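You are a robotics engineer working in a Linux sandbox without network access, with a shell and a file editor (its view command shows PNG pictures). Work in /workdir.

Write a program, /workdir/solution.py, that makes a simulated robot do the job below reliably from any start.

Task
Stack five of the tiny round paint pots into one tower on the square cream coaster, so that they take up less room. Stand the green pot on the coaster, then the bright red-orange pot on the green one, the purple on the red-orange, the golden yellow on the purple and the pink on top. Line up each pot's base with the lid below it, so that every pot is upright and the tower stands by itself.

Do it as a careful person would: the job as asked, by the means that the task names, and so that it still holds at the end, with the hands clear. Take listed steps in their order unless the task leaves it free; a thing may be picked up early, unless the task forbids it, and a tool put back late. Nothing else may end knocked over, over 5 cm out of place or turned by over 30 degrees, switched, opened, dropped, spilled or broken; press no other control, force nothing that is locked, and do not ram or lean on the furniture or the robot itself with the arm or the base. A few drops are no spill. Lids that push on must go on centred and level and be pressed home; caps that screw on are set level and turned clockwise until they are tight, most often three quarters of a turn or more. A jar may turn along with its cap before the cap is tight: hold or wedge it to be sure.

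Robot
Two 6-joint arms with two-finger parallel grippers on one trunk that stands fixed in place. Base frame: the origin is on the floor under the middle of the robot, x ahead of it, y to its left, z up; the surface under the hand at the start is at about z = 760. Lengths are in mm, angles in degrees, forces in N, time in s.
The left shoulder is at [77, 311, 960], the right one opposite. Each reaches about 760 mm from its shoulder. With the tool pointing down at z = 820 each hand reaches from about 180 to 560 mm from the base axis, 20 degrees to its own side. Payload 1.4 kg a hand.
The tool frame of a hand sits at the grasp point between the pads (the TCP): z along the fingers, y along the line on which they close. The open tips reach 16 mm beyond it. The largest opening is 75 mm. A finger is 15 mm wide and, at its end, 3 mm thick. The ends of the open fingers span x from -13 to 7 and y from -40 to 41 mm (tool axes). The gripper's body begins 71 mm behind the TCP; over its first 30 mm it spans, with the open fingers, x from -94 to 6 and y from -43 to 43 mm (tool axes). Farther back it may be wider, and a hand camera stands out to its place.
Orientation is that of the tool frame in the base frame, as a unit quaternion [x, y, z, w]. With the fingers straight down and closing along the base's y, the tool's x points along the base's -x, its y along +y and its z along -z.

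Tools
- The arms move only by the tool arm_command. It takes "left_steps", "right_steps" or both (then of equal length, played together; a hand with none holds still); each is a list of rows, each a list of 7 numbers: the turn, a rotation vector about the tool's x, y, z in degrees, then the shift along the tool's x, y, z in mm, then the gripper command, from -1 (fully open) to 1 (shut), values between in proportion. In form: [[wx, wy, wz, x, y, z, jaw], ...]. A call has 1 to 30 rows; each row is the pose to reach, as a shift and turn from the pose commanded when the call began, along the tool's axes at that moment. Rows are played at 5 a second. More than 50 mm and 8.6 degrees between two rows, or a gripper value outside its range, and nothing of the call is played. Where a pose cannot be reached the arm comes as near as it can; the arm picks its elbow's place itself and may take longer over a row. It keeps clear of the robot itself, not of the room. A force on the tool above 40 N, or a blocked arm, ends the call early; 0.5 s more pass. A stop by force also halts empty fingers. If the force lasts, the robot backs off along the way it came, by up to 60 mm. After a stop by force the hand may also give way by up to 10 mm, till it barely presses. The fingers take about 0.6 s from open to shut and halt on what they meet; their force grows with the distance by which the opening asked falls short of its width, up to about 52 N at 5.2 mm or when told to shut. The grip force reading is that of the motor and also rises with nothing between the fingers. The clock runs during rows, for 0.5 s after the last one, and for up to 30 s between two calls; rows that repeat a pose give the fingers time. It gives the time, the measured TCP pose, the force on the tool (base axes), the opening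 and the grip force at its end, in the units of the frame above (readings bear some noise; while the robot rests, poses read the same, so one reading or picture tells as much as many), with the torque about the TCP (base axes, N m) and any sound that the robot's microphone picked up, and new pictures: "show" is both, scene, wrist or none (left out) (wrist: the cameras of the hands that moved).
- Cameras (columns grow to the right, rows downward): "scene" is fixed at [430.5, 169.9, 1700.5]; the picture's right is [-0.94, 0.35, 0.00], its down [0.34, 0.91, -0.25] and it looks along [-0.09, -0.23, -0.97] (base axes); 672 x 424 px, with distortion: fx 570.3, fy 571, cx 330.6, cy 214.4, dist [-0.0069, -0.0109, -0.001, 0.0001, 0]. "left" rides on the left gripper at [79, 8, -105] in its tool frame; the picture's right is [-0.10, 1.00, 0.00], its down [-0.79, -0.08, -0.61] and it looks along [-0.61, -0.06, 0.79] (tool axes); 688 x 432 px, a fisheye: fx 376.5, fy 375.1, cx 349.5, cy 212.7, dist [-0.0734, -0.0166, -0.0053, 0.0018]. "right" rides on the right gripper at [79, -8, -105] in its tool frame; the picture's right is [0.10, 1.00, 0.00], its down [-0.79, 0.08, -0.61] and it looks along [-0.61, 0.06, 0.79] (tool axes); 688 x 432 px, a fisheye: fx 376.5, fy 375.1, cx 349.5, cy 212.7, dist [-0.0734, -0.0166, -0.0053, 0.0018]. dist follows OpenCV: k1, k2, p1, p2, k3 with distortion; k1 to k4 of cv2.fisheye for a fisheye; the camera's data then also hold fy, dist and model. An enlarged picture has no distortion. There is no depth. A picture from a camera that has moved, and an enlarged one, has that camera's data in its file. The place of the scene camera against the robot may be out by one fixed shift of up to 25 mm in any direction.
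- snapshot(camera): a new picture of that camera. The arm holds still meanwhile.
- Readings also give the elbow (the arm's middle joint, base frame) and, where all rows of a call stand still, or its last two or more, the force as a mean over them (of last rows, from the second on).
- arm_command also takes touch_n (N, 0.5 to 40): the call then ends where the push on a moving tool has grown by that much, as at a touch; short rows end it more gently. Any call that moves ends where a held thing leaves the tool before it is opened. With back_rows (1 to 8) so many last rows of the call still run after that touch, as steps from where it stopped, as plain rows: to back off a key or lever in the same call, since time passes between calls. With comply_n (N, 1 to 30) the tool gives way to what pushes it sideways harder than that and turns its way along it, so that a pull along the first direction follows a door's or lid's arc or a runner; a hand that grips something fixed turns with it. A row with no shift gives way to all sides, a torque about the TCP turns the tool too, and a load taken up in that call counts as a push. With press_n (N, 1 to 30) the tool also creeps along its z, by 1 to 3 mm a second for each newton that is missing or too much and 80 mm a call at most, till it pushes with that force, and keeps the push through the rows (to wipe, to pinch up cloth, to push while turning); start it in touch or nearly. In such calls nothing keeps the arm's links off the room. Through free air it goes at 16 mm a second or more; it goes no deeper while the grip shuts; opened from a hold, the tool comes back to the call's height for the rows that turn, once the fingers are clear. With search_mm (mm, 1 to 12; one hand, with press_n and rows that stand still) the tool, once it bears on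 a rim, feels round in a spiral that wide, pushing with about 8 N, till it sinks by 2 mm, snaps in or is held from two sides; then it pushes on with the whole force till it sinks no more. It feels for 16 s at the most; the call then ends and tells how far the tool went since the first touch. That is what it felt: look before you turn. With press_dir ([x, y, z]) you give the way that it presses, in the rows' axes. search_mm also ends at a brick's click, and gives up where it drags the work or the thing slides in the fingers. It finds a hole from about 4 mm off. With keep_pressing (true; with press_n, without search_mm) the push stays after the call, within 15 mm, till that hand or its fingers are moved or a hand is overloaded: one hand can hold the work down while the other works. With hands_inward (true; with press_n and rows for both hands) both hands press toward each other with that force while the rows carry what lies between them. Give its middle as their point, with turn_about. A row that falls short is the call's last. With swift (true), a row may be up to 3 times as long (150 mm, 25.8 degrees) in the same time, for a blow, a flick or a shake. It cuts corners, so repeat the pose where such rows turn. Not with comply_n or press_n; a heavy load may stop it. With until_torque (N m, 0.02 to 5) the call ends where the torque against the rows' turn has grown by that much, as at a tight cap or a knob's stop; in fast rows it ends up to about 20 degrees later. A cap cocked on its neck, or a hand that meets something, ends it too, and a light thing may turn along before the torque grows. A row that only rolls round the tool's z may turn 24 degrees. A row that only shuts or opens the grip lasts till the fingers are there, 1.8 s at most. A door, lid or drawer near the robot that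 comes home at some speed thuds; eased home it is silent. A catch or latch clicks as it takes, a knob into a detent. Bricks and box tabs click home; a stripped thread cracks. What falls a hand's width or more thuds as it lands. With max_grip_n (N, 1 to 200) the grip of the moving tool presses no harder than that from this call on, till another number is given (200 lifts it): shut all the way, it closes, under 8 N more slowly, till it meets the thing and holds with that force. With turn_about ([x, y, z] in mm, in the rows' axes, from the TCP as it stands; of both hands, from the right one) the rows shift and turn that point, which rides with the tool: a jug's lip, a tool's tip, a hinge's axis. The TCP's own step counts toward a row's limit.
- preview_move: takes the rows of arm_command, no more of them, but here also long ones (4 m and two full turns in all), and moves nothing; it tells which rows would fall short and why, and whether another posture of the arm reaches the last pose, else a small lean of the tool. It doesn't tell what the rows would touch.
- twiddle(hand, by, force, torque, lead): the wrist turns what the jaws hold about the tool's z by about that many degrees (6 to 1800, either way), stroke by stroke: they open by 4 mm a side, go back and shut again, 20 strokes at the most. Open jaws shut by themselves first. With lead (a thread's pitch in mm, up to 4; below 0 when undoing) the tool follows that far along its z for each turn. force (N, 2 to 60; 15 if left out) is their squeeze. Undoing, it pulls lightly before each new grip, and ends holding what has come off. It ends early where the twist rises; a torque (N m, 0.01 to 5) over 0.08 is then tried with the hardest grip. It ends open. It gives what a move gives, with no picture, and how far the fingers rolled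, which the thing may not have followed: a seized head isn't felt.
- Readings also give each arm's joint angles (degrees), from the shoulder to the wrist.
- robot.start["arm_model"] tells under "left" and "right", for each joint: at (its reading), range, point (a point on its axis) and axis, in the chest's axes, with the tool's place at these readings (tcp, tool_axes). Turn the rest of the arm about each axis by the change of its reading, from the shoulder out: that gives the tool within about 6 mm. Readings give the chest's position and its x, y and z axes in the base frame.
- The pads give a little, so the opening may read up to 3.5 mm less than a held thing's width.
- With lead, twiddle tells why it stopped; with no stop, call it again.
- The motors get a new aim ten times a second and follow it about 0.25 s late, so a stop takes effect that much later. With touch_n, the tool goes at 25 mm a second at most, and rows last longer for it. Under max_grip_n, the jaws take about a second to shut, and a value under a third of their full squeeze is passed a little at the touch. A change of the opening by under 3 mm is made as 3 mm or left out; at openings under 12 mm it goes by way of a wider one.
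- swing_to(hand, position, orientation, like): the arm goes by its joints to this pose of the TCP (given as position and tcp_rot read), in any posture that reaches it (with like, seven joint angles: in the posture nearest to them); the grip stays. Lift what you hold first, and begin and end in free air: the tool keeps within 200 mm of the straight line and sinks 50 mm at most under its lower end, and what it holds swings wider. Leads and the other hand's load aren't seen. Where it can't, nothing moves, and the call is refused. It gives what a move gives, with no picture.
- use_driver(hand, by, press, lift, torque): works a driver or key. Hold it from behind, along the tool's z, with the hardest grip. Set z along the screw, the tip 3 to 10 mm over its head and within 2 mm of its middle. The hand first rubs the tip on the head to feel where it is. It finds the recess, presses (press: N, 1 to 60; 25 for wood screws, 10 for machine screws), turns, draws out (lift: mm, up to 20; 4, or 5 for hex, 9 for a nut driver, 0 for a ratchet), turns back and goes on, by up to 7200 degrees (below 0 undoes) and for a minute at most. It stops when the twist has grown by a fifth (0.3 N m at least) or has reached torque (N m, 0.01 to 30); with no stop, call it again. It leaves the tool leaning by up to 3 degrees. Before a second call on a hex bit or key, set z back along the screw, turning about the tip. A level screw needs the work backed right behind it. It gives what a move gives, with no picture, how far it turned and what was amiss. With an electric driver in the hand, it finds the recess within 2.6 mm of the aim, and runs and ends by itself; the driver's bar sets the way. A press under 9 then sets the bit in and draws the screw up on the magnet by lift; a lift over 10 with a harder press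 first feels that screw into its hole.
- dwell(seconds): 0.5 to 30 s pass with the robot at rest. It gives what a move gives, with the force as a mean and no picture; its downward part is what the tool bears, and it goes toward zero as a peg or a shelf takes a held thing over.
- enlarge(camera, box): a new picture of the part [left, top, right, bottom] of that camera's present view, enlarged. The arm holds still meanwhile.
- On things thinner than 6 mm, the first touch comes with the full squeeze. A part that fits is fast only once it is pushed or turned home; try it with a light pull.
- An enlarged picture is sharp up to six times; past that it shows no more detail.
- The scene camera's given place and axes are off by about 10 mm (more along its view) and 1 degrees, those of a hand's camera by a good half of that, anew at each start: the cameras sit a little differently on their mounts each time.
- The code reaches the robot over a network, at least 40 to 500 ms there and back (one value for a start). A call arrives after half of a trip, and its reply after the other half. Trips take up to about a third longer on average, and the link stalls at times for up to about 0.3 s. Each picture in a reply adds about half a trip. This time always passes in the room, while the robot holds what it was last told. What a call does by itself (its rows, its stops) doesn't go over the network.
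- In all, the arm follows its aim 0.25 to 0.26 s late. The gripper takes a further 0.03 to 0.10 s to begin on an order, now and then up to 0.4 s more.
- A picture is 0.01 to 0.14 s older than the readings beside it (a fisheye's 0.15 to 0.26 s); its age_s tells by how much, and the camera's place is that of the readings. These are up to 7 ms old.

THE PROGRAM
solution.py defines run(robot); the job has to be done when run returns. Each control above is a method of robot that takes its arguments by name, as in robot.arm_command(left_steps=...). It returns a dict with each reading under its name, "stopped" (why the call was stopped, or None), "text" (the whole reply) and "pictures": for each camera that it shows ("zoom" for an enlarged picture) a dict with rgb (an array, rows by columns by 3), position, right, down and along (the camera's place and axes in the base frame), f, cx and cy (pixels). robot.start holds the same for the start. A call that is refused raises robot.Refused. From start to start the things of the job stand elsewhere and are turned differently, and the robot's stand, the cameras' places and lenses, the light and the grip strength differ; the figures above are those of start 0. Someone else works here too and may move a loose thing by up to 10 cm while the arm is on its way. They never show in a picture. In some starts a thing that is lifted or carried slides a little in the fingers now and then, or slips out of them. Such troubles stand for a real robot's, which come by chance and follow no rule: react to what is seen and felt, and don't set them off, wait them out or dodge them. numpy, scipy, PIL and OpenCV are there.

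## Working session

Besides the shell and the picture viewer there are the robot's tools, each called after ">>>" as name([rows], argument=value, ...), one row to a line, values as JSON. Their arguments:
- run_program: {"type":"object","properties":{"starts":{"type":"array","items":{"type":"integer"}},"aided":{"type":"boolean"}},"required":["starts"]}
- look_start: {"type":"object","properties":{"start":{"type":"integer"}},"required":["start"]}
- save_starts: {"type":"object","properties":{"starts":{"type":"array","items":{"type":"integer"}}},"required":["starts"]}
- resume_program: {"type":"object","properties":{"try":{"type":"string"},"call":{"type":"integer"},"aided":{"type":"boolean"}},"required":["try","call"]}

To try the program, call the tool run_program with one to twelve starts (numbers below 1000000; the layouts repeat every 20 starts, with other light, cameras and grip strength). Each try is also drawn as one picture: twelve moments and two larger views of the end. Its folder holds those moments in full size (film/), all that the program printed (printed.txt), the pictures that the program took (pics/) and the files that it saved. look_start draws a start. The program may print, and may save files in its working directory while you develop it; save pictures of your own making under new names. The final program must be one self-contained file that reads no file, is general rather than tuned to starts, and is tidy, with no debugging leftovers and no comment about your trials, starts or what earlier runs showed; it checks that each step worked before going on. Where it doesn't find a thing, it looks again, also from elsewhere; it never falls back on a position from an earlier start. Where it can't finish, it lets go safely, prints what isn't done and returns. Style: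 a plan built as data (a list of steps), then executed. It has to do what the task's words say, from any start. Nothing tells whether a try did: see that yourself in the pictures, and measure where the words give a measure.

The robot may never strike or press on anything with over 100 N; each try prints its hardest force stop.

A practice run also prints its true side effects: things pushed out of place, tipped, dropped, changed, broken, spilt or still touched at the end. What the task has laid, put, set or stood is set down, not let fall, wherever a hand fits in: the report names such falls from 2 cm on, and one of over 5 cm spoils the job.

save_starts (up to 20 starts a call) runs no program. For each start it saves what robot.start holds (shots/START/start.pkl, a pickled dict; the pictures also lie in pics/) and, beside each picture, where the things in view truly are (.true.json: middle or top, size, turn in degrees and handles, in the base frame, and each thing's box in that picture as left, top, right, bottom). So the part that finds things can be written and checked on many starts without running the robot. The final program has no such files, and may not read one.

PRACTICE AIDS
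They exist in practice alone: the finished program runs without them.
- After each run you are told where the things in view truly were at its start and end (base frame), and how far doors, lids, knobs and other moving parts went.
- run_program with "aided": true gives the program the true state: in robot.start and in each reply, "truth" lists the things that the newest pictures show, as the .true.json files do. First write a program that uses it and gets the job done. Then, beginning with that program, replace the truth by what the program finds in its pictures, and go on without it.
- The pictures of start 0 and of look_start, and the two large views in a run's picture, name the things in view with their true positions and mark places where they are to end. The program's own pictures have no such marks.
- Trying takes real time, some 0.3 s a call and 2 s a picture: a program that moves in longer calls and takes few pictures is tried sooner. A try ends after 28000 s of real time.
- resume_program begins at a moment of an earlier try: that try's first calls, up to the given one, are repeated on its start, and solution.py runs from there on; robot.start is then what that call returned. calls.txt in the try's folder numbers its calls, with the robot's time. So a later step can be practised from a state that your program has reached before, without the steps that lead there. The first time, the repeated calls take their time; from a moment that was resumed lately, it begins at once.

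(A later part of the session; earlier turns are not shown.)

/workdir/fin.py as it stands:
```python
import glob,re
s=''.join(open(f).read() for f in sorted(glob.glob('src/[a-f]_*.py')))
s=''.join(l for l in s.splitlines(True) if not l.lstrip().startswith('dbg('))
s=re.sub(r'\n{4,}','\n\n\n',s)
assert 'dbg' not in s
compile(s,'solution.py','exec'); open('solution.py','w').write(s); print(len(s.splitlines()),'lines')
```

```bash
cd /workdir && python3 fin.py && cp solution.py tmp/final_v1.py && grep -n -i -E "dbg|pickle|open\(|trial|start [0-9]|print\(" solution.py; sed -n '/^class Table/,/^class Job/p' solution.py | head -90
```

```text
1347 lines
1340:            print(setbacks[-1])
1347:    print(f"Not done: still to be stacked: {', '.join(left)}." if left else "The five pots stand in one tower.")
class TableMap:
    """The table's speckle seen from above. Its frame is the one that all places are kept in."""

    def __init__(self, views):
        self.step = 0.5
        self.corner = WORK_AREA[0] - 70
        shape = tuple(((WORK_AREA[1] + 70 - self.corner) / self.step).astype(int)[::-1])
        self.speckle = np.zeros(shape, np.float32)
        self.known = np.zeros(shape, bool)
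        for view in views:
            self.extend(view)

    def extend(self, view):
        """Add what a view shows of the parts not mapped yet."""
        points = level_grid(self.corner, self.known.shape, self.step, TABLE_Z)
        speckle, _, valid = top_view(view, points, self.step)
        self.speckle = np.where(self.known, self.speckle, speckle)
        self.known |= valid

    def rescale(self, factor, about):
        self.corner = about[:2] + factor * (self.corner - about[:2])
        self.step *= factor

    def _matches(self, view, skip, patch, search):
        """Pixels of a view and the table points whose surroundings look the same."""
        step = self.step * skip
        reach = np.clip(3 * (view.place[2] - TABLE_Z), 220, 340)
        first = np.maximum(0, (view.place[:2] - reach - self.corner) / self.step).astype(int)
        last = np.maximum(0, (view.place[:2] + reach - self.corner) / self.step).astype(int)
        part = self.speckle[first[1]:last[1], first[0]:last[0]]
        half, slack = int(patch / step), int(np.ceil(search / step))
        rim = half + slack
        pixels, places = [], []
        if min(part.shape) > (2 * rim + 4) * skip:
            part = np.ascontiguousarray(blur(part, 0.4 * skip)[::skip, ::skip])
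            points = level_grid(self.corner + first * self.step, part.shape, step, TABLE_Z)
            seen, source, valid = top_view(view, points, step)
            whole = cv2.erode(np.uint8(valid), np.ones((2 * half - 1,) * 2, np.uint8))
            stride = max(3, int(np.sqrt(whole.sum() / 450)))
            for i, j in np.argwhere(whole[rim:-rim - 1:stride, rim:-rim - 1:stride]) * stride + rim:
                fit = cv2.matchTemplate(part[i - rim:i + rim + 1, j - rim:j + rim + 1],
                                        seen[i - half:i + half + 1, j - half:j + half + 1],
                                        cv2.TM_CCOEFF_NORMED)
                _, best, _, (x, y) = cv2.minMaxLoc(fit)
                if best > 0.4 and 0 < x < 2 * slack and 0 < y < 2 * slack:
                    before, after = fit[[y, y - 1], [x - 1, x]], fit[[y, y + 1], [x + 1, x]]
                    peak = np.array([x, y]) + (after - before) / (2 * (2 * best - before - after) + 1e-9)
                    pixels.append(source[i, j])
                    places.append(points[i, j] + point((peak - slack) * step, 0))
        return np.reshape(pixels, (-1, 2)), np.reshape(places, (-1, 3))

    def _align(self, view, skip, patch, search, tolerance):
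        """Move a view's pose onto the map; returns the matches that agree with it."""
        pixels, places = self._matches(view, skip, patch, search)
        if len(pixels) < 15:
            return pixels[:0], places[:0]
        rays = view.rays(pixels)
        _, agree = cv2.findHomography(places[:, :2] - places[:, :2].mean(0), rays[:, :2] / rays[:, 2:],
                                      cv2.RANSAC, tolerance, maxIters=4000)
        if agree is None or agree.sum() < 12:
            return pixels[:0], places[:0]
        agree = agree.ravel() > 0

        def miss(x):
            told = rays @ (turn(x[:3] / 100) @ view.axes).T
            return (unit(places - view.place - x[3:]) - told) * view.focal[0]

        x = least_squares(lambda x: miss(x)[agree].ravel(), np.zeros(6), loss="soft_l1", f_scale=0.3).x
        if np.linalg.norm(x[:3]) > 25 or np.linalg.norm(x[3:]) > 70:
            return pixels[:0], places[:0]
        good = np.linalg.norm(miss(x), axis=1) < 1.2
        view.axes, view.place = turn(x[:3] / 100) @ view.axes, view.place + x[3:]
        return pixels[good], places[good]

    def locate(self, view):
        """Correct a hand camera's pose. Returns the matches used, or None if it is lost."""
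        axes, place = view.axes, view.place
        for search, nudge in ((14, (0, 0)), (45, (0, 0)), (45, (5, 0)), (45, (-5, 0)), (45, (0, 5)), (45, (0, -5))):
            view.axes, view.place = turn(np.radians([*nudge, 0])) @ axes, place
            self._align(view, 2, 12, search, 0.02)
            if len(self._align(view, 2, 10, 6, 0.008)[0]) < 40:
                continue
            pixels, places = self._align(view, 1, 8, 1.5, 0.004)
            if len(pixels) >= 60:
                return pixels, places
        view.axes, view.place = axes, place
        return None


def scene_camera_turn(scene_place, sightings):
```

>>> run_program(starts=[300,301,302,303,304,305,306,307,308,309])

```text
start 300: the program ran to its end; ended at 443 s after 298 calls; force stops 0; side effects: none; picture: runs/028_start300/film.png
truly, at the start (base frame, mm): green paint pot middle [396.0, 99.0, 769.0], turned 135.0 degrees; square clay coaster middle [467.0, -79.0, 764.0], turned -83.0 degrees; orange paint pot middle [587.0, -64.0, 769.0], turned 135.0 degrees; purple paint pot middle [481.0, 85.0, 769.0], turned 135.0 degrees; yellow paint pot middle [368.0, 14.0, 769.0], turned 135.0 degrees; pink paint pot middle [530.0, -120.0, 769.0], turned 135.0 degrees; green paint pot lid middle [396.0, 99.0, 779.0], turned to -0.0 degrees (shut 0.0, open 150.0); yellow paint pot lid middle [368.0, 14.0, 779.0], turned to -0.0 degrees (shut 0.0, open 150.0); tea light carton lid middle [382.0, -329.0, 829.0], turned to -0.0 degrees (shut 0.0, open 170.0); purple paint pot lid middle [481.0, 84.0, 779.0], turned to -0.0 degrees (shut 0.0, open 150.0); tea light carton middle [381.0, -327.0, 794.0], turned 125.0 degrees; lid middle [442.0, -360.0, 868.0], turned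 135.0 degrees; pink paint pot lid middle [531.0, -121.0, 779.0], turned to -0.0 degrees (shut 0.0, open 150.0); oil bottle middle [442.0, -360.0, 816.0], turned 135.0 degrees; toffee bag middle [525.0, -320.0, 785.0], turned 120.0 degrees; orange paint pot lid middle [587.0, -64.0, 779.0], turned to -0.0 degrees (shut 0.0, open 150.0)
truly, at the end (base frame, mm): green paint pot middle [464.0, -80.0, 777.0], turned 135.0 degrees; square clay coaster middle [467.0, -79.0, 764.0], turned -83.0 degrees; orange paint pot middle [463.0, -81.0, 797.0], turned 136.0 degrees; purple paint pot middle [463.0, -81.0, 817.0], turned 135.0 degrees; yellow paint pot middle [463.0, -81.0, 837.0], turned 135.0 degrees; pink paint pot middle [462.0, -81.0, 857.0], turned 141.0 degrees; damp clay cup middle [241.0, -600.0, 789.0], turned 135.0 degrees; ware board middle [226.0, -608.0, 764.0], turned 135.0 degrees; damp clay bowl middle [274.0, -674.0, 785.0], turned 135.0 degrees; lid middle [442.0, -360.0, 868.0], turned 135.0 degrees; tea light carton lid middle [382.0, -329.0, 829.0], turned to -0.0 degrees (shut 0.0, open 170.0); wooden potter's rib middle [70.0, -608.0, 762.0], turned 155.0 degrees; wire loop tool middle [163.0, -697.0, 765.0], turned 139.0 degrees; tea light carton middle [381.0, -327.0, 794.0], turned 125.0 degrees; rubber stamp middle [85.0, -714.0, 799.0], turned 149.0 degrees; brown paint pot lid middle [435.0, -647.0, 779.0], turned to -0.0 degrees (shut 0.0, open 150.0)
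truly, parts that move: green paint pot lid turns from 0 (shut) to 150 (open) degrees: -0 at the start, -0 to -0 on the way, -0 at the end; yellow paint pot lid turns from 0 (shut) to 150 (open) degrees: -0 at the start, -0 to -0 on the way, -0 at the end; tea light carton lid turns from 0 (shut) to 170 (open) degrees: -0 at the start, -0 to -0 on the way, -0 at the end; purple paint pot lid turns from 0 (shut) to 150 (open) degrees: -0 at the start, -0 to -0 on the way, -0 at the end; pink paint pot lid turns from 0 (shut) to 150 (open) degrees: -0 at the start, -0 to -0 on the way, -0 at the end; orange paint pot lid turns from 0 (shut) to 150 (open) degrees: -0 at the start, -0 to -0 on the way, -0 at the end; brown paint pot lid turns from 0 (shut) to 150 (open) degrees: -0 at the start, -0 to -0 on the way, -0 at the end
The five pots stand in one tower.

start 301: the program ran to its end; ended at 424 s after 301 calls; force stops 0; side effects: none; picture: runs/028_start301/film.png
truly, at the start (base frame, mm): green paint pot middle [396.0, 99.0, 769.0], turned 135.0 degrees; square clay coaster middle [368.0, -107.0, 764.0], turned 66.0 degrees; orange paint pot middle [587.0, -64.0, 769.0], turned 135.0 degrees; purple paint pot middle [481.0, 85.0, 769.0], turned 135.0 degrees; yellow paint pot middle [368.0, 14.0, 769.0], turned 135.0 degrees; pink paint pot middle [530.0, -120.0, 769.0], turned 135.0 degrees; green paint pot lid middle [396.0, 99.0, 779.0], turned to -0.0 degrees (shut 0.0, open 150.0); tea light carton lid middle [382.0, -329.0, 829.0], turned to -0.0 degrees (shut 0.0, open 170.0); yellow paint pot lid middle [368.0, 14.0, 779.0], turned to -0.0 degrees (shut 0.0, open 150.0); pink paint pot lid middle [531.0, -121.0, 779.0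], turned to -0.0 degrees (shut 0.0, open 150.0); tea light carton middle [381.0, -327.0, 794.0], turned 125.0 degrees; lid middle [442.0, -360.0, 868.0], turned 135.0 degrees; purple paint pot lid middle [481.0, 84.0, 779.0], turned to -0.0 degrees (shut 0.0, open 150.0); oil bottle middle [442.0, -360.0, 816.0], turned 135.0 degrees; toffee bag middle [525.0, -320.0, 785.0], turned 120.0 degrees; orange paint pot lid middle [587.0, -64.0, 779.0], turned to -0.0 degrees (shut 0.0, open 150.0)
truly, at the end (base frame, mm): green paint pot middle [367.0, -107.0, 777.0], turned 135.0 degrees; square clay coaster middle [368.0, -107.0, 764.0], turned 66.0 degrees; orange paint pot middle [366.0, -106.0, 797.0], turned 135.0 degrees; purple paint pot middle [366.0, -107.0, 817.0], turned 135.0 degrees; yellow paint pot middle [367.0, -107.0, 837.0], turned 136.0 degrees; pink paint pot middle [366.0, -106.0, 857.0], turned 135.0 degrees; damp clay cup middle [241.0, -600.0, 789.0], turned 135.0 degrees; ware board middle [226.0, -608.0, 764.0], turned 135.0 degrees; damp clay bowl middle [274.0, -674.0, 785.0], turned 135.0 degrees; lid middle [442.0, -360.0, 868.0], turned 135.0 degrees; tea light carton lid middle [382.0, -329.0, 829.0], turned to -0.0 degrees (shut 0.0, open 170.0); wooden potter's rib middle [70.0, -608.0, 762.0], turned 155.0 degrees; wire loop tool middle [163.0, -697.0, 765.0], turned 139.0 degrees; tea light carton middle [381.0, -327.0, 794.0], turned 125.0 degrees; oil bottle middle [442.0, -360.0, 816.0], turned 135.0 degrees; rubber stamp middle [85.0, -714.0, 799.0], turned 149.0 degrees
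truly, parts that move: green paint pot lid turns from 0 (shut) to 150 (open) degrees: -0 at the start, -0 to -0 on the way, -0 at the end; tea light carton lid turns from 0 (shut) to 170 (open) degrees: -0 at the start, -0 to -0 on the way, -0 at the end; yellow paint pot lid turns from 0 (shut) to 150 (open) degrees: -0 at the start, -0 to -0 on the way, -0 at the end; pink paint pot lid turns from 0 (shut) to 150 (open) degrees: -0 at the start, -0 to -0 on the way, -0 at the end; purple paint pot lid turns from 0 (shut) to 150 (open) degrees: -0 at the start, -0 to -0 on the way, -0 at the end; orange paint pot lid turns from 0 (shut) to 150 (open) degrees: -0 at the start, -0 to -0 on the way, -0 at the end; brown paint pot lid turns from 0 (shut) to 150 (open) degrees: -0 at the start, -0 to -0 on the way, -0 at the end
Setback at 'approach': the red-orange pot is not where it was.
The five pots stand in one tower.

start 302: the program ran to its end; ended at 604 s after 362 calls; force stops 0; side effects: none; picture: runs/028_start302/film.png
truly, at the start (base frame, mm): green paint pot middle [396.0, 99.0, 769.0], turned 135.0 degrees; square clay coaster middle [543.0, -4.0, 764.0], turned 50.0 degrees; orange paint pot middle [587.0, -64.0, 769.0], turned 135.0 degrees; purple paint pot middle [481.0, 85.0, 769.0], turned 135.0 degrees; yellow paint pot middle [368.0, 14.0, 769.0], turned 135.0 degrees; pink paint pot middle [530.0, -120.0, 769.0], turned 135.0 degrees; tea light carton lid middle [382.0, -329.0, 829.0], turned to -0.0 degrees (shut 0.0, open 170.0); green paint pot lid middle [396.0, 99.0, 779.0], turned to -0.0 degrees (shut 0.0, open 150.0); tea light carton middle [381.0, -327.0, 794.0], turned 125.0 degrees; yellow paint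 pot lid middle [368.0, 14.0, 779.0], turned to -0.0 degrees (shut 0.0, open 150.0); lid middle [442.0, -360.0, 868.0], turned 135.0 degrees; pink paint pot lid middle [531.0, -121.0, 779.0], turned to -0.0 degrees (shut 0.0, open 150.0); oil bottle middle [442.0, -360.0, 816.0], turned 135.0 degrees; purple paint pot lid middle [481.0, 84.0, 779.0], turned to -0.0 degrees (shut 0.0, open 150.0); toffee bag middle [525.0, -320.0, 785.0], turned 120.0 degrees; orange paint pot lid middle [587.0, -64.0, 779.0], turned to -0.0 degrees (shut 0.0, open 150.0)
truly, at the end (base frame, mm): green paint pot middle [545.0, -5.0, 777.0], turned 176.0 degrees; square clay coaster middle [543.0, -4.0, 764.0], turned 50.0 degrees; orange paint pot middle [546.0, -6.0, 797.0], turned 145.0 degrees; purple paint pot middle [546.0, -6.0, 817.0], turned 145.0 degrees; yellow paint pot middle [546.0, -6.0, 837.0], turned 149.0 degrees; pink paint pot middle [545.0, -6.0, 857.0], turned -145.0 degrees; damp clay cup middle [241.0, -600.0, 789.0], turned 135.0 degrees; ware board middle [226.0, -608.0, 764.0], turned 135.0 degrees; damp clay bowl middle [274.0, -674.0, 785.0], turned 135.0 degrees; lid middle [442.0, -360.0, 868.0], turned 135.0 degrees; tea light carton lid middle [382.0, -329.0, 829.0], turned to -0.0 degrees (shut 0.0, open 170.0); wooden potter's rib middle [70.0, -608.0, 762.0], turned 155.0 degrees; wire loop tool middle [163.0, -697.0, 765.0], turned 139.0 degrees; rubber stamp middle [85.0, -714.0, 799.0], turned 149.0 degrees; tea light carton middle [381.0, -327.0, 794.0], turned 125.0 degrees; oil bottle middle [442.0, -360.0, 816.0], turned 135.0 degrees
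truly, parts that move: tea light carton lid turns from 0 (shut) to 170 (open) degrees: -0 at the start, -0 to -0 on the way, -0 at the end; green paint pot lid turns from 0 (shut) to 150 (open) degrees: -0 at the start, -0 to -0 on the way, -0 at the end; yellow paint pot lid turns from 0 (shut) to 150 (open) degrees: -0 at the start, -0 to 0.1 on the way, -0 at the end; pink paint pot lid turns from 0 (shut) to 150 (open) degrees: -0 at the start, -0 to -0 on the way, -0 at the end; purple paint pot lid turns from 0 (shut) to 150 (open) degrees: -0 at the start, -0 to -0 on the way, -0 at the end; orange paint pot lid turns from 0 (shut) to 150 (open) degrees: -0 at the start, -0 to -0 on the way, -0 at the end; brown paint pot lid turns from 0 (shut) to 150 (open) degrees: -0 at the start, -0 to -0 on the way, -0 at the end
Setback at 'approach': the yellow pot is not where it was.
Setback at 'check': the yellow pot is not seen to stand true.
The five pots stand in one tower.

start 303: the program ran to its end; ended at 512 s after 354 calls; force stops 0; side effects: none; picture: runs/028_start303/film.png
truly, at the start (base frame, mm): green paint pot middle [431.0, 134.0, 769.0], turned 135.0 degrees; square clay coaster middle [537.0, 35.0, 764.0], turned -108.0 degrees; orange paint pot middle [622.0, -28.0, 769.0], turned 135.0 degrees; purple paint pot middle [516.0, 120.0, 769.0], turned 135.0 degrees; yellow paint pot middle [403.0, 49.0, 769.0], turned 135.0 degrees; pink paint pot middle [566.0, -85.0, 769.0], turned 135.0 degrees; green paint pot lid middle [432.0, 134.0, 779.0], turned to -0.0 degrees (shut 0.0, open 150.0); purple paint pot lid middle [517.0, 120.0, 779.0], turned to -0.0 degrees (shut 0.0, open 150.0); yellow paint pot lid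 middle [403.0, 49.0, 779.0], turned to -0.0 degrees (shut 0.0, open 150.0); tea light carton lid middle [418.0, -293.0, 829.0], turned to -0.0 degrees (shut 0.0, open 170.0); tea light carton middle [417.0, -292.0, 794.0], turned 125.0 degrees; lid middle [477.0, -325.0, 868.0], turned 135.0 degrees; oil bottle middle [477.0, -325.0, 816.0], turned 135.0 degrees; pink paint pot lid middle [566.0, -85.0, 779.0], turned to -0.0 degrees (shut 0.0, open 150.0); toffee bag middle [560.0, -285.0, 785.0], turned 120.0 degrees; orange paint pot lid middle [623.0, -29.0, 779.0], turned to -0.0 degrees (shut 0.0, open 150.0)
truly, at the end (base frame, mm): green paint pot middle [537.0, 36.0, 777.0], turned 143.0 degrees; square clay coaster middle [537.0, 35.0, 764.0], turned -108.0 degrees; orange paint pot middle [538.0, 35.0, 797.0], turned 135.0 degrees; purple paint pot middle [538.0, 35.0, 817.0], turned 115.0 degrees; yellow paint pot middle [539.0, 34.0, 837.0], turned 153.0 degrees; pink paint pot middle [538.0, 34.0, 857.0], turned 105.0 degrees; damp clay cup middle [276.0, -565.0, 789.0], turned 135.0 degrees; ware board middle [262.0, -573.0, 764.0], turned 135.0 degrees; damp clay bowl middle [309.0, -639.0, 785.0], turned 135.0 degrees; wooden potter's rib middle [105.0, -572.0, 762.0], turned 155.0 degrees; wire loop tool middle [198.0, -662.0, 765.0], turned 139.0 degrees; rubber stamp middle [120.0, -679.0, 799.0], turned 149.0 degrees; dial middle [28.0, -636.0, 808.0], turned to 0.0 degrees (shut 0.0, open 355.0); kitchen timer middle [28.0, -636.0, 777.0], turned -165.0 degrees; ware card middle [194.0, -767.0, 760.0], turned 126.0 degrees; brown paint pot lid middle [471.0, -612.0, 779.0], turned to -0.0 degrees (shut 0.0, open 150.0)
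truly, parts that move: green paint pot lid turns from 0 (shut) to 150 (open) degrees: -0 at the start, -0 to -0 on the way, -0 at the end; purple paint pot lid turns from 0 (shut) to 150 (open) degrees: -0 at the start, -0 to -0 on the way, -0 at the end; yellow paint pot lid turns from 0 (shut) to 150 (open) degrees: -0 at the start, -0 to -0 on the way, -0 at the end; tea light carton lid turns from 0 (shut) to 170 (open) degrees: -0 at the start, -0 to -0 on the way, -0 at the end; pink paint pot lid turns from 0 (shut) to 150 (open) degrees: -0 at the start, -0 to -0 on the way, -0 at the end; orange paint pot lid turns from 0 (shut) to 150 (open) degrees: -0 at the start, -0 to -0 on the way, -0 at the end; brown paint pot lid turns from 0 (shut) to 150 (open) degrees: -0 at the start, -0 to -0 on the way, -0 at the end; dial turns from 0 (shut) to 355 (open) degrees: 0 at the start, 0 to 0 on the way, 0 at the end
Setback at 'check': the red-orange pot is not seen to stand true.
The five pots stand in one tower.

start 304: the program ran to its end; ended at 697 s after 393 calls; force stops 0; side effects: none; picture: runs/028_start304/film.png
truly, at the start (base frame, mm): green paint pot middle [431.0, 134.0, 769.0], turned 135.0 degrees; square clay coaster middle [479.0, 4.0, 764.0], turned -106.0 degrees; orange paint pot middle [622.0, -28.0, 769.0], turned 135.0 degrees; purple paint pot middle [516.0, 120.0, 769.0], turned 135.0 degrees; yellow paint pot middle [403.0, 49.0, 769.0], turned 135.0 degrees; pink paint pot middle [566.0, -85.0, 769.0], turned 135.0 degrees; green paint pot lid middle [432.0, 134.0, 779.0], turned to -0.0 degrees (shut 0.0, open 150.0); yellow paint pot lid middle [403.0, 49.0, 779.0], turned to -0.0 degrees (shut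 0.0, open 150.0); purple paint pot lid middle [517.0, 120.0, 779.0], turned to -0.0 degrees (shut 0.0, open 150.0); tea light carton lid middle [418.0, -293.0, 829.0], turned to -0.0 degrees (shut 0.0, open 170.0); tea light carton middle [417.0, -292.0, 794.0], turned 125.0 degrees; lid middle [477.0, -325.0, 868.0], turned 135.0 degrees; oil bottle middle [477.0, -325.0, 816.0], turned 135.0 degrees; pink paint pot lid middle [566.0, -85.0, 779.0], turned to -0.0 degrees (shut 0.0, open 150.0); toffee bag middle [560.0, -285.0, 785.0], turned 120.0 degrees; orange paint pot lid middle [623.0, -29.0, 779.0], turned to -0.0 degrees (shut 0.0, open 150.0)
truly, at the end (base frame, mm): green paint pot middle [480.0, 4.0, 777.0], turned 135.0 degrees; square clay coaster middle [479.0, 4.0, 764.0], turned -106.0 degrees; orange paint pot middle [480.0, 5.0, 797.0], turned 137.0 degrees; purple paint pot middle [481.0, 4.0, 817.0], turned 135.0 degrees; yellow paint pot middle [481.0, 5.0, 837.0], turned 135.0 degrees; pink paint pot middle [480.0, 4.0, 857.0], turned -154.0 degrees; damp clay cup middle [276.0, -565.0, 789.0], turned 135.0 degrees; ware board middle [262.0, -573.0, 764.0], turned 135.0 degrees; damp clay bowl middle [309.0, -639.0, 785.0], turned 135.0 degrees; wooden potter's rib middle [105.0, -572.0, 762.0], turned 155.0 degrees; wire loop tool middle [198.0, -662.0, 765.0], turned 139.0 degrees; rubber stamp middle [120.0, -679.0, 799.0], turned 149.0 degrees; dial middle [28.0, -636.0, 808.0], turned to 0.0 degrees (shut 0.0, open 355.0); kitchen timer middle [28.0, -636.0, 777.0], turned -165.0 degrees; tea light carton lid middle [418.0, -293.0, 829.0], turned to -0.0 degrees (shut 0.0, open 170.0); lid middle [477.0, -325.0, 868.0], turned 135.0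 degrees
truly, parts that move: green paint pot lid turns from 0 (shut) to 150 (open) degrees: -0 at the start, -0 to -0 on the way, -0 at the end; yellow paint pot lid turns from 0 (shut) to 150 (open) degrees: -0 at the start, -0 to -0 on the way, -0 at the end; purple paint pot lid turns from 0 (shut) to 150 (open) degrees: -0 at the start, -0 to -0 on the way, -0 at the end; tea light carton lid turns from 0 (shut) to 170 (open) degrees: -0 at the start, -0 to -0 on the way, -0 at the end; pink paint pot lid turns from 0 (shut) to 150 (open) degrees: -0 at the start, -0 to -0 on the way, -0 at the end; orange paint pot lid turns from 0 (shut) to 150 (open) degrees: -0 at the start, -0 to -0 on the way, -0 at the end; brown paint pot lid turns from 0 (shut) to 150 (open) degrees: -0 at the start, -0 to -0 on the way, -0 at the end; dial turns from 0 (shut) to 355 (open) degrees: 0 at the start, 0 to 0 on the way, 0 at the end
Setback at 'check': the red-orange pot is not seen to stand true.
Setback at 'approach': the pink pot is not where it was.
The five pots stand in one tower.

start 305: the program ran to its end; ended at 501 s after 325 calls; force stops 0; side effects: none; picture: runs/028_start305/film.png
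truly, at the start (base frame, mm): green paint pot middle [361.0, 64.0, 769.0], turned 135.0 degrees; square clay coaster middle [351.0, -114.0, 764.0], turned 29.0 degrees; orange paint pot middle [552.0, -99.0, 769.0], turned 135.0 degrees; purple paint pot middle [445.0, 49.0, 769.0], turned 135.0 degrees; yellow paint pot middle [332.0, -21.0, 769.0], turned 135.0 degrees; pink paint pot middle [495.0, -156.0, 769.0], turned 135.0 degrees; green paint pot lid middle [361.0, 63.0, 779.0], turned to -0.0 degrees (shut 0.0, open 150.0); yellow paint pot lid middle [333.0, -22.0, 779.0], turned to -0.0 degrees (shut 0.0, open 150.0); purple paint pot lid middle [446.0, 49.0, 779.0], turned to -0.0 degrees (shut 0.0, open 150.0); tea light carton lid middle [347.0, -364.0, 829.0], turned to -0.0 degrees (shut 0.0, open 170.0); pink paint pot lid middle [495.0, -156.0, 779.0], turned to -0.0 degrees (shut 0.0, open 150.0); tea light carton middle [346.0, -362.0, 794.0], turned 125.0 degrees; lid middle [406.0, -395.0, 868.0], turned 135.0 degrees; oil bottle middle [406.0, -395.0, 816.0], turned 135.0 degrees; orange paint pot lid middle [552.0, -99.0, 779.0], turned to -0.0 degrees (shut 0.0, open 150.0); toffee bag middle [489.0, -355.0, 785.0], turned 120.0 degrees
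truly, at the end (base frame, mm): green paint pot middle [350.0, -115.0, 777.0], turned -24.0 degrees; square clay coaster middle [351.0, -114.0, 764.0], turned 29.0 degrees; orange paint pot middle [350.0, -115.0, 797.0], turned 98.0 degrees; purple paint pot middle [350.0, -116.0, 817.0], turned 135.0 degrees; yellow paint pot middle [350.0, -117.0, 837.0], turned 54.0 degrees; pink paint pot middle [350.0, -117.0, 857.0], turned 135.0 degrees; lid middle [406.0, -395.0, 868.0], turned 135.0 degrees; tea light carton lid middle [347.0, -364.0, 829.0], turned to -0.0 degrees (shut 0.0, open 170.0); damp clay cup middle [206.0, -636.0, 789.0], turned 135.0 degrees; tea light carton middle [346.0, -362.0, 794.0], turned 125.0 degrees; oil bottle middle [406.0, -395.0, 816.0], turned 135.0 degrees; ware board middle [191.0, -643.0, 764.0], turned 135.0 degrees; damp clay bowl middle [238.0, -709.0, 785.0], turned 135.0 degrees; craft moss middle [456.0, -464.0, 772.0], turned 135.0 degrees; brown paint pot lid middle [400.0, -683.0, 779.0], turned to -0.0 degrees (shut 0.0, open 150.0); wooden bead middle [473.0, -512.0, 769.0], turned 135.0 degrees
truly, parts that move: green paint pot lid turns from 0 (shut) to 150 (open) degrees: -0 at the start, -0 to -0 on the way, -0 at the end; yellow paint pot lid turns from 0 (shut) to 150 (open) degrees: -0 at the start, -0 to -0 on the way, -0 at the end; purple paint pot lid turns from 0 (shut) to 150 (open) degrees: -0 at the start, -0 to -0 on the way, -0 at the end; tea light carton lid turns from 0 (shut) to 170 (open) degrees: -0 at the start, -0 to -0 on the way, -0 at the end; pink paint pot lid turns from 0 (shut) to 150 (open) degrees: -0 at the start, -0 to -0 on the way, -0 at the end; orange paint pot lid turns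 from 0 (shut) to 150 (open) degrees: -0 at the start, -0 to -0 on the way, -0 at the end; brown paint pot lid turns from 0 (shut) to 150 (open) degrees: -0 at the start, -0 to -0 on the way, -0 at the end
Setback at 'grip': the red-orange pot is not well between the fingers.
Setback at 'grip': the red-orange pot is not well between the fingers.
The five pots stand in one tower.

start 306: the program ran to its end; ended at 418 s after 297 calls; force stops 0; side effects: none; picture: runs/028_start306/film.png
truly, at the start (base frame, mm): green paint pot middle [431.0, 64.0, 769.0], turned 135.0 degrees; square clay coaster middle [583.0, -24.0, 764.0], turned 21.0 degrees; orange paint pot middle [622.0, -99.0, 769.0], turned 135.0 degrees; purple paint pot middle [516.0, 49.0, 769.0], turned 135.0 degrees; yellow paint pot middle [403.0, -21.0, 769.0], turned 135.0 degrees; pink paint pot middle [566.0, -156.0, 769.0], turned 135.0 degrees; yellow paint pot lid middle [403.0, -22.0, 779.0], turned to -0.0 degrees (shut 0.0, open 150.0); tea light carton lid middle [418.0, -364.0, 829.0], turned to -0.0 degrees (shut 0.0, open 170.0); tea light carton middle [417.0, -362.0, 794.0], turned 125.0 degrees; lid middle [477.0, -395.0, 868.0], turned 135.0 degrees; green paint pot lid middle [432.0, 63.0, 779.0], turned to -0.0 degrees (shut 0.0, open 150.0); pink paint pot lid middle [566.0, -156.0, 779.0], turned to -0.0 degrees (shut 0.0, open 150.0); oil bottle middle [477.0, -395.0, 816.0], turned 135.0 degrees; purple paint pot lid middle [517.0, 49.0, 779.0], turned to -0.0 degrees (shut 0.0, open 150.0); toffee bag middle [560.0, -355.0, 785.0], turned 120.0 degrees; orange paint pot lid middle [623.0, -99.0, 779.0], turned to -0.0 degrees (shut 0.0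, open 150.0)
truly, at the end (base frame, mm): green paint pot middle [582.0, -25.0, 777.0], turned -175.0 degrees; square clay coaster middle [583.0, -24.0, 764.0], turned 21.0 degrees; orange paint pot middle [582.0, -24.0, 797.0], turned 173.0 degrees; purple paint pot middle [581.0, -24.0, 817.0], turned 145.0 degrees; yellow paint pot middle [581.0, -25.0, 837.0], turned -172.0 degrees; pink paint pot middle [580.0, -25.0, 857.0], turned -163.0 degrees; damp clay cup middle [276.0, -636.0, 789.0], turned 135.0 degrees; ware board middle [262.0, -643.0, 764.0], turned 135.0 degrees; wooden potter's rib middle [105.0, -643.0, 762.0], turned 155.0 degrees; damp clay bowl middle [309.0, -709.0, 785.0], turned 135.0 degrees; tea light carton lid middle [418.0, -364.0, 829.0], turned to -0.0 degrees (shut 0.0, open 170.0); lid middle [477.0, -395.0, 868.0], turned 135.0 degrees; wire loop tool middle [198.0, -733.0, 765.0], turned 139.0 degrees; rubber stamp middle [120.0, -750.0, 799.0], turned 149.0 degrees; dial middle [28.0, -707.0, 808.0], turned to 0.0 degrees (shut 0.0, open 355.0); tea light carton middle [417.0, -362.0, 794.0], turned 125.0 degrees
truly, parts that move: yellow paint pot lid turns from 0 (shut) to 150 (open) degrees: -0 at the start, -0 to -0 on the way, -0 at the end; tea light carton lid turns from 0 (shut) to 170 (open) degrees: -0 at the start, -0 to -0 on the way, -0 at the end; green paint pot lid turns from 0 (shut) to 150 (open) degrees: -0 at the start, -0 to -0 on the way, -0 at the end; pink paint pot lid turns from 0 (shut) to 150 (open) degrees: -0 at the start, -0 to -0 on the way, 0 at the end; purple paint pot lid turns from 0 (shut) to 150 (open) degrees: -0 at the start, -0 to -0 on the way, -0 at the end; orange paint pot lid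 turns from 0 (shut) to 150 (open) degrees: -0 at the start, -0 to -0 on the way, -0 at the end; brown paint pot lid turns from 0 (shut) to 150 (open) degrees: -0 at the start, -0 to -0 on the way, -0 at the end; dial turns from 0 (shut) to 355 (open) degrees: 0 at the start, 0 to 0 on the way, 0 at the end
Setback at 'approach': the red-orange pot is not where it was.
The five pots stand in one tower.

start 307: the program ran to its end; ended at 401 s after 277 calls; force stops 0; side effects: none; picture: runs/028_start307/film.png
truly, at the start (base frame, mm): green paint pot middle [396.0, 99.0, 769.0], turned 135.0 degrees; square clay coaster middle [491.0, -36.0, 764.0], turned 70.0 degrees; orange paint pot middle [587.0, -64.0, 769.0], turned 135.0 degrees; purple paint pot middle [481.0, 85.0, 769.0], turned 135.0 degrees; yellow paint pot middle [368.0, 14.0, 769.0], turned 135.0 degrees; pink paint pot middle [530.0, -120.0, 769.0], turned 135.0 degrees; tea light carton lid middle [382.0, -329.0, 829.0], turned to -0.0 degrees (shut 0.0, open 170.0); lid middle [442.0, -360.0, 868.0], turned 135.0 degrees; tea light carton middle [381.0, -327.0, 794.0], turned 125.0 degrees; oil bottle middle [442.0, -360.0, 816.0], turned 135.0 degrees; pink paint pot lid middle [531.0, -121.0, 779.0], turned to -0.0 degrees (shut 0.0, open 150.0); green paint pot lid middle [396.0, 99.0, 779.0], turned to -0.0 degrees (shut 0.0, open 150.0); toffee bag middle [525.0, -320.0, 785.0], turned 120.0 degrees; yellow paint pot lid middle [368.0, 14.0, 779.0], turned to -0.0 degrees (shut 0.0, open 150.0); sticky note pad middle [607.0, -255.0, 784.0], turned 130.0 degrees; lid middle [663.0, -199.0, 880.0], turned 129.0 degrees
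truly, at the end (base frame, mm): green paint pot middle [493.0, -36.0, 777.0], turned 135.0 degrees; square clay coaster middle [491.0, -36.0, 764.0], turned 70.0 degrees; orange paint pot middle [493.0, -37.0, 797.0], turned 135.0 degrees; purple paint pot middle [494.0, -38.0, 817.0], turned 135.0 degrees; yellow paint pot middle [495.0, -37.0, 837.0], turned 145.0 degrees; pink paint pot middle [494.0, -38.0, 857.0], turned 144.0 degrees; damp clay cup middle [241.0, -600.0, 789.0], turned 135.0 degrees; ware board middle [226.0, -608.0, 764.0], turned 135.0 degrees; damp clay bowl middle [274.0, -674.0, 785.0], turned 135.0 degrees; lid middle [442.0, -360.0, 868.0], turned 135.0 degrees; tea light carton lid middle [382.0, -329.0, 829.0], turned to -0.0 degrees (shut 0.0, open 170.0); wooden potter's rib middle [70.0, -608.0, 762.0], turned 155.0 degrees; wire loop tool middle [163.0, -697.0, 765.0], turned 139.0 degrees; tea light carton middle [381.0, -327.0, 794.0], turned 125.0 degrees; oil bottle middle [442.0, -360.0, 816.0], turned 135.0 degrees; brown paint pot lid middle [435.0, -647.0, 779.0], turned to -0.0 degrees (shut 0.0, open 150.0)
truly, parts that move: tea light carton lid turns from 0 (shut) to 170 (open) degrees: -0 at the start, -0 to -0 on the way, -0 at the end; pink paint pot lid turns from 0 (shut) to 150 (open) degrees: -0 at the start, -0 to -0 on the way, -0 at the end; green paint pot lid turns from 0 (shut) to 150 (open) degrees: -0 at the start, -0 to -0 on the way, -0 at the end; yellow paint pot lid turns from 0 (shut) to 150 (open) degrees: -0 at the start, -0 to -0 on the way, -0 at the end; orange paint pot lid turns from 0 (shut) to 150 (open) degrees: -0 at the start, -0 to -0 on the way, -0 at the end; brown paint pot lid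 turns from 0 (shut) to 150 (open) degrees: -0 at the start, -0 to -0 on the way, -0 at the end; purple paint pot lid turns from 0 (shut) to 150 (open) degrees: -0 at the start, -0 to -0 on the way, -0 at the end
The five pots stand in one tower.

start 308: the program ran to its end; ended at 404 s after 276 calls; force stops 0; side effects: none; picture: runs/028_start308/film.png
truly, at the start (base frame, mm): green paint pot middle [431.0, 134.0, 769.0], turned 135.0 degrees; square clay coaster middle [430.0, -42.0, 764.0], turned 15.0 degrees; orange paint pot middle [622.0, -28.0, 769.0], turned 135.0 degrees; purple paint pot middle [516.0, 120.0, 769.0], turned 135.0 degrees; yellow paint pot middle [403.0, 49.0, 769.0], turned 135.0 degrees; pink paint pot middle [566.0, -85.0, 769.0], turned 135.0 degrees; tea light carton lid middle [418.0, -293.0, 829.0], turned to -0.0 degrees (shut 0.0, open 170.0); yellow paint pot lid middle [403.0, 49.0, 779.0], turned to -0.0 degrees (shut 0.0, open 150.0); tea light carton middle [417.0, -292.0, 794.0], turned 125.0 degrees; lid middle [477.0, -325.0, 868.0], turned 135.0 degrees; oil bottle middle [477.0, -325.0, 816.0], turned 135.0 degrees; pink paint pot lid middle [566.0, -85.0, 779.0], turned to -0.0 degrees (shut 0.0, open 150.0); green paint pot lid middle [432.0, 134.0, 779.0], turned to -0.0 degrees (shut 0.0, open 150.0); toffee bag middle [560.0, -285.0, 785.0], turned 120.0 degrees; purple paint pot lid middle [517.0, 120.0, 779.0], turned to -0.0 degrees (shut 0.0, open 150.0); orange paint pot lid middle [623.0, -29.0, 779.0], turned to -0.0 degrees (shut 0.0, open 150.0)
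truly, at the end (base frame, mm): green paint pot middle [430.0, -43.0, 777.0], turned -135.0 degrees; square clay coaster middle [430.0, -42.0, 764.0], turned 15.0 degrees; orange paint pot middle [431.0, -42.0, 797.0], turned 137.0 degrees; purple paint pot middle [431.0, -43.0, 817.0], turned 135.0 degrees; yellow paint pot middle [432.0, -43.0, 837.0], turned 135.0 degrees; pink paint pot middle [432.0, -43.0, 857.0], turned 145.0 degrees; damp clay cup middle [276.0, -565.0, 789.0], turned 135.0 degrees; ware board middle [262.0, -573.0, 764.0], turned 135.0 degrees; damp clay bowl middle [309.0, -639.0, 785.0], turned 135.0 degrees; wooden potter's rib middle [105.0, -572.0, 762.0], turned 155.0 degrees; wire loop tool middle [198.0, -662.0, 765.0], turned 139.0 degrees; rubber stamp middle [120.0, -679.0, 799.0], turned 149.0 degrees; dial middle [28.0, -636.0, 808.0], turned to 0.0 degrees (shut 0.0, open 355.0); kitchen timer middle [28.0, -636.0, 777.0], turned -165.0 degrees; lid middle [477.0, -325.0, 868.0], turned 135.0 degrees; tea light carton lid middle [418.0, -293.0, 829.0], turned to -0.0 degrees (shut 0.0, open 170.0)
truly, parts that move: tea light carton lid turns from 0 (shut) to 170 (open) degrees: -0 at the start, -0 to -0 on the way, -0 at the end; yellow paint pot lid turns from 0 (shut) to 150 (open) degrees: -0 at the start, -0 to -0 on the way, -0 at the end; pink paint pot lid turns from 0 (shut) to 150 (open) degrees: -0 at the start, -0 to -0 on the way, -0 at the end; green paint pot lid turns from 0 (shut) to 150 (open) degrees: -0 at the start, -0 to -0 on the way, -0 at the end; purple paint pot lid turns from 0 (shut) to 150 (open) degrees: -0 at the start, -0 to -0 on the way, -0 at the end; orange paint pot lid turns from 0 (shut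) to 150 (open) degrees: -0 at the start, -0 to -0 on the way, -0 at the end; brown paint pot lid turns from 0 (shut) to 150 (open) degrees: -0 at the start, -0 to -0 on the way, -0 at the end; dial turns from 0 (shut) to 355 (open) degrees: 0 at the start, 0 to 0 on the way, 0 at the end
The five pots stand in one tower.

start 309: the program ran to its end; ended at 400 s after 289 calls; force stops 0; side effects: none; picture: runs/028_start309/film.png
truly, at the start (base frame, mm): green paint pot middle [361.0, 64.0, 769.0], turned 135.0 degrees; square clay coaster middle [371.0, -185.0, 764.0], turned 68.0 degrees; orange paint pot middle [552.0, -99.0, 769.0], turned 135.0 degrees; purple paint pot middle [445.0, 49.0, 769.0], turned 135.0 degrees; yellow paint pot middle [332.0, -21.0, 769.0], turned 135.0 degrees; pink paint pot middle [495.0, -156.0, 769.0], turned 135.0 degrees; tea light carton lid middle [347.0, -364.0, 829.0], turned to -0.0 degrees (shut 0.0, open 170.0); lid middle [406.0, -395.0, 868.0], turned 135.0 degrees; tea light carton middle [346.0, -362.0, 794.0], turned 125.0 degrees; green paint pot lid middle [361.0, 63.0, 779.0], turned to -0.0 degrees (shut 0.0, open 150.0); pink paint pot lid middle [495.0, -156.0, 779.0], turned to -0.0 degrees (shut 0.0, open 150.0); yellow paint pot lid middle [333.0, -22.0, 779.0], turned to -0.0 degrees (shut 0.0, open 150.0); oil bottle middle [406.0, -395.0, 816.0], turned 135.0 degrees; toffee bag middle [489.0, -355.0, 785.0], turned 120.0 degrees; purple paint pot lid middle [446.0, 49.0, 779.0], turned to -0.0 degrees (shut 0.0, open 150.0); orange paint pot lid middle [552.0, -99.0, 779.0], turned to -0.0 degrees (shut 0.0, open 150.0)
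truly, at the end (base frame, mm): green paint pot middle [371.0, -185.0, 777.0], turned -165.0 degrees; square clay coaster middle [371.0, -185.0, 764.0], turned 67.0 degrees; orange paint pot middle [370.0, -186.0, 797.0], turned 128.0 degrees; purple paint pot middle [371.0, -186.0, 817.0], turned -164.0 degrees; yellow paint pot middle [370.0, -185.0, 837.0], turned 145.0 degrees; pink paint pot middle [370.0, -187.0, 857.0], turned 135.0 degrees; damp clay cup middle [206.0, -636.0, 789.0], turned 135.0 degrees; ware board middle [191.0, -643.0, 764.0], turned 135.0 degrees; lid middle [406.0, -395.0, 868.0], turned 135.0 degrees; tea light carton lid middle [347.0, -364.0, 829.0], turned to -0.0 degrees (shut 0.0, open 170.0); damp clay bowl middle [238.0, -709.0, 785.0], turned 135.0 degrees; tea light carton middle [346.0, -362.0, 794.0], turned 125.0 degrees; oil bottle middle [406.0, -395.0, 816.0], turned 135.0 degrees; wooden potter's rib middle [34.0, -643.0, 762.0], turned 155.0 degrees; wire loop tool middle [127.0, -733.0, 765.0], turned 139.0 degrees; brown paint pot lid middle [400.0, -683.0, 779.0], turned to -0.0 degrees (shut 0.0, open 150.0)
truly, parts that move: tea light carton lid turns from 0 (shut) to 170 (open) degrees: -0 at the start, -0 to -0 on the way, -0 at the end; green paint pot lid turns from 0 (shut) to 150 (open) degrees: -0 at the start, -0 to -0 on the way, -0 at the end; pink paint pot lid turns from 0 (shut) to 150 (open) degrees: -0 at the start, -0 to -0 on the way, -0 at the end; yellow paint pot lid turns from 0 (shut) to 150 (open) degrees: -0 at the start, -0 to -0 on the way, -0 at the end; purple paint pot lid turns from 0 (shut) to 150 (open) degrees: -0 at the start, -0 to -0 on the way, -0 at the end; orange paint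 pot lid turns from 0 (shut) to 150 (open) degrees: -0 at the start, -0 to -0 on the way, -0 at the end; brown paint pot lid turns from 0 (shut) to 150 (open) degrees: -0 at the start, -0 to -0 on the way, -0 at the end
Setback at 'approach': the red-orange pot is not where it was.
The five pots stand in one tower.
```

View /workdir/runs/028_start304/film.png

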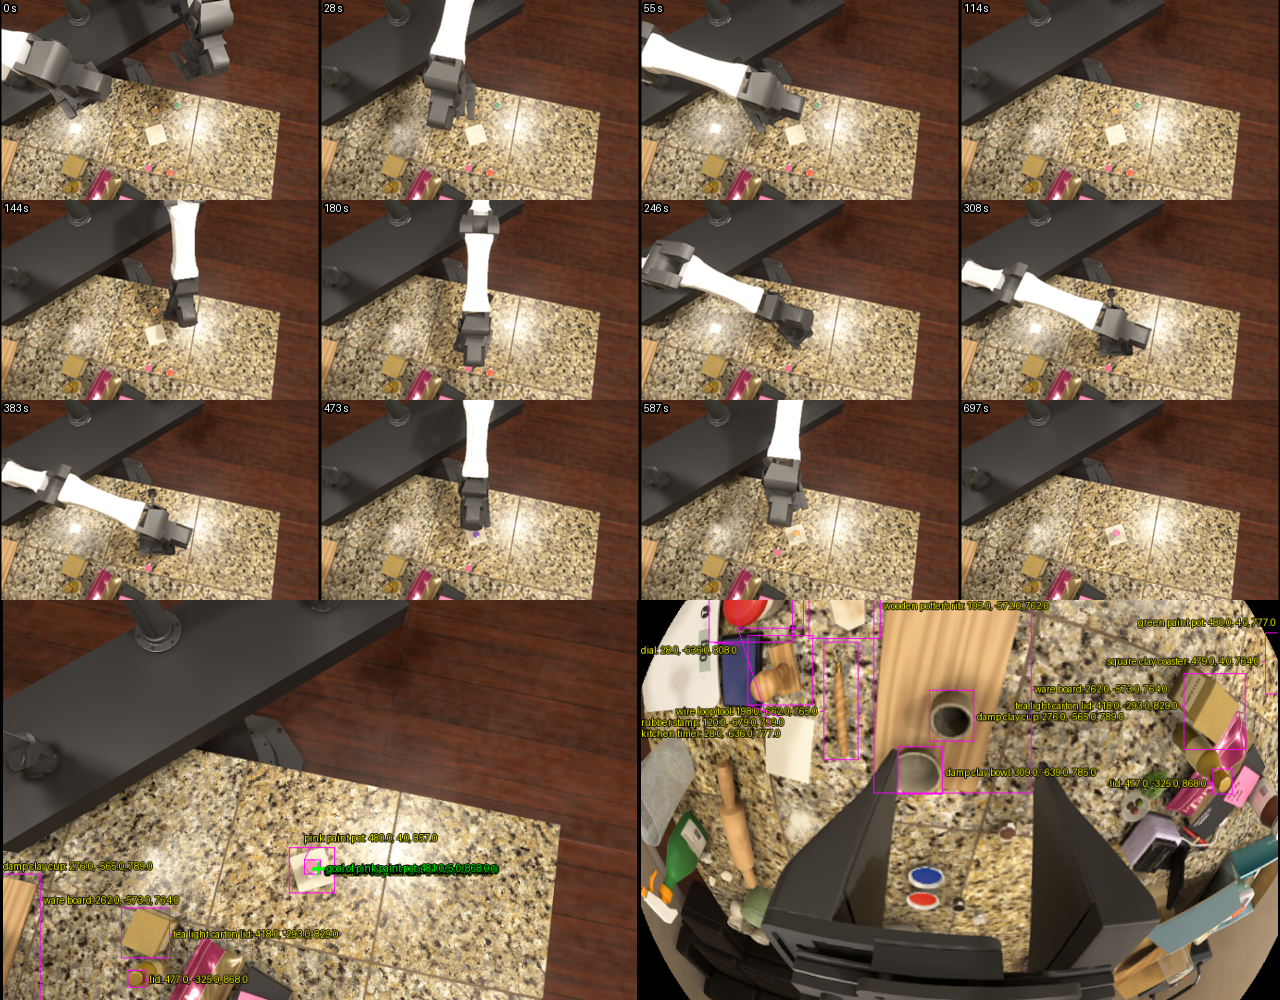

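```bash
cd /workdir && ls runs/028_start304 runs/028_start304/pics | head -20; ls runs/028_start304/pics | wc -l; head -5 runs/028_start304/calls.txt | cut -c1-250; cat runs/028_start304/printed.txt; ls runs/028_start304/pics | tail -5
```

```text
runs/028_start304:
calls.txt
film
film.png
pics
printed.txt
solution.py

runs/028_start304/pics:
000_left.json
000_left.png
000_right.json
000_right.png
000_scene.json
000_scene.png
004_scene.json
004_scene.png
005_zoom.json
005_zoom.png
006_zoom.json
384
1 3.7 s arm_command
2 8.4 s arm_command
3 8.8 s snapshot
4 9.3 s enlarge
5 10.0 s enlarge
Setback at 'check': the red-orange pot is not seen to stand true.
Setback at 'approach': the pink pot is not where it was.
The five pots stand in one tower.
428_zoom.png
432_right.json
432_right.png
433_zoom.json
433_zoom.png
```

```bash
cd /workdir && cat > exp/m1.py <<'E'
import sys,glob,cv2,numpy as np,os
d,a,b,W,cols=sys.argv[1],int(sys.argv[2]),int(sys.argv[3]),int(sys.argv[4]),int(sys.argv[5])
fs=[f for f in sorted(glob.glob(f'/workdir/runs/{d}/pics/*_zoom.png')) if a<=int(os.path.basename(f)[:3])<=b]
ims=[]
for f in fs:
    i=cv2.resize(cv2.imread(f),(W,W),interpolation=cv2.INTER_AREA); cv2.putText(i,os.path.basename(f)[:3],(2,14),0,0.5,(0,255,255),2); ims.append(i)
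while len(ims)%cols: ims.append(np.zeros((W,W,3),np.uint8))
cv2.imwrite(sys.argv[6],np.vstack([np.hstack(ims[k:k+cols]) for k in range(0,len(ims),cols)])); print(len(fs))
E
python3 exp/m1.py 028_start304 135 290 170 9 tmp/a.png; python3 exp/m1.py 028_start303 105 220 170 9 tmp/b.png; python3 exp/m1.py 028_start302 230 345 170 9 tmp/c.png
```

```text
37
27
28
```

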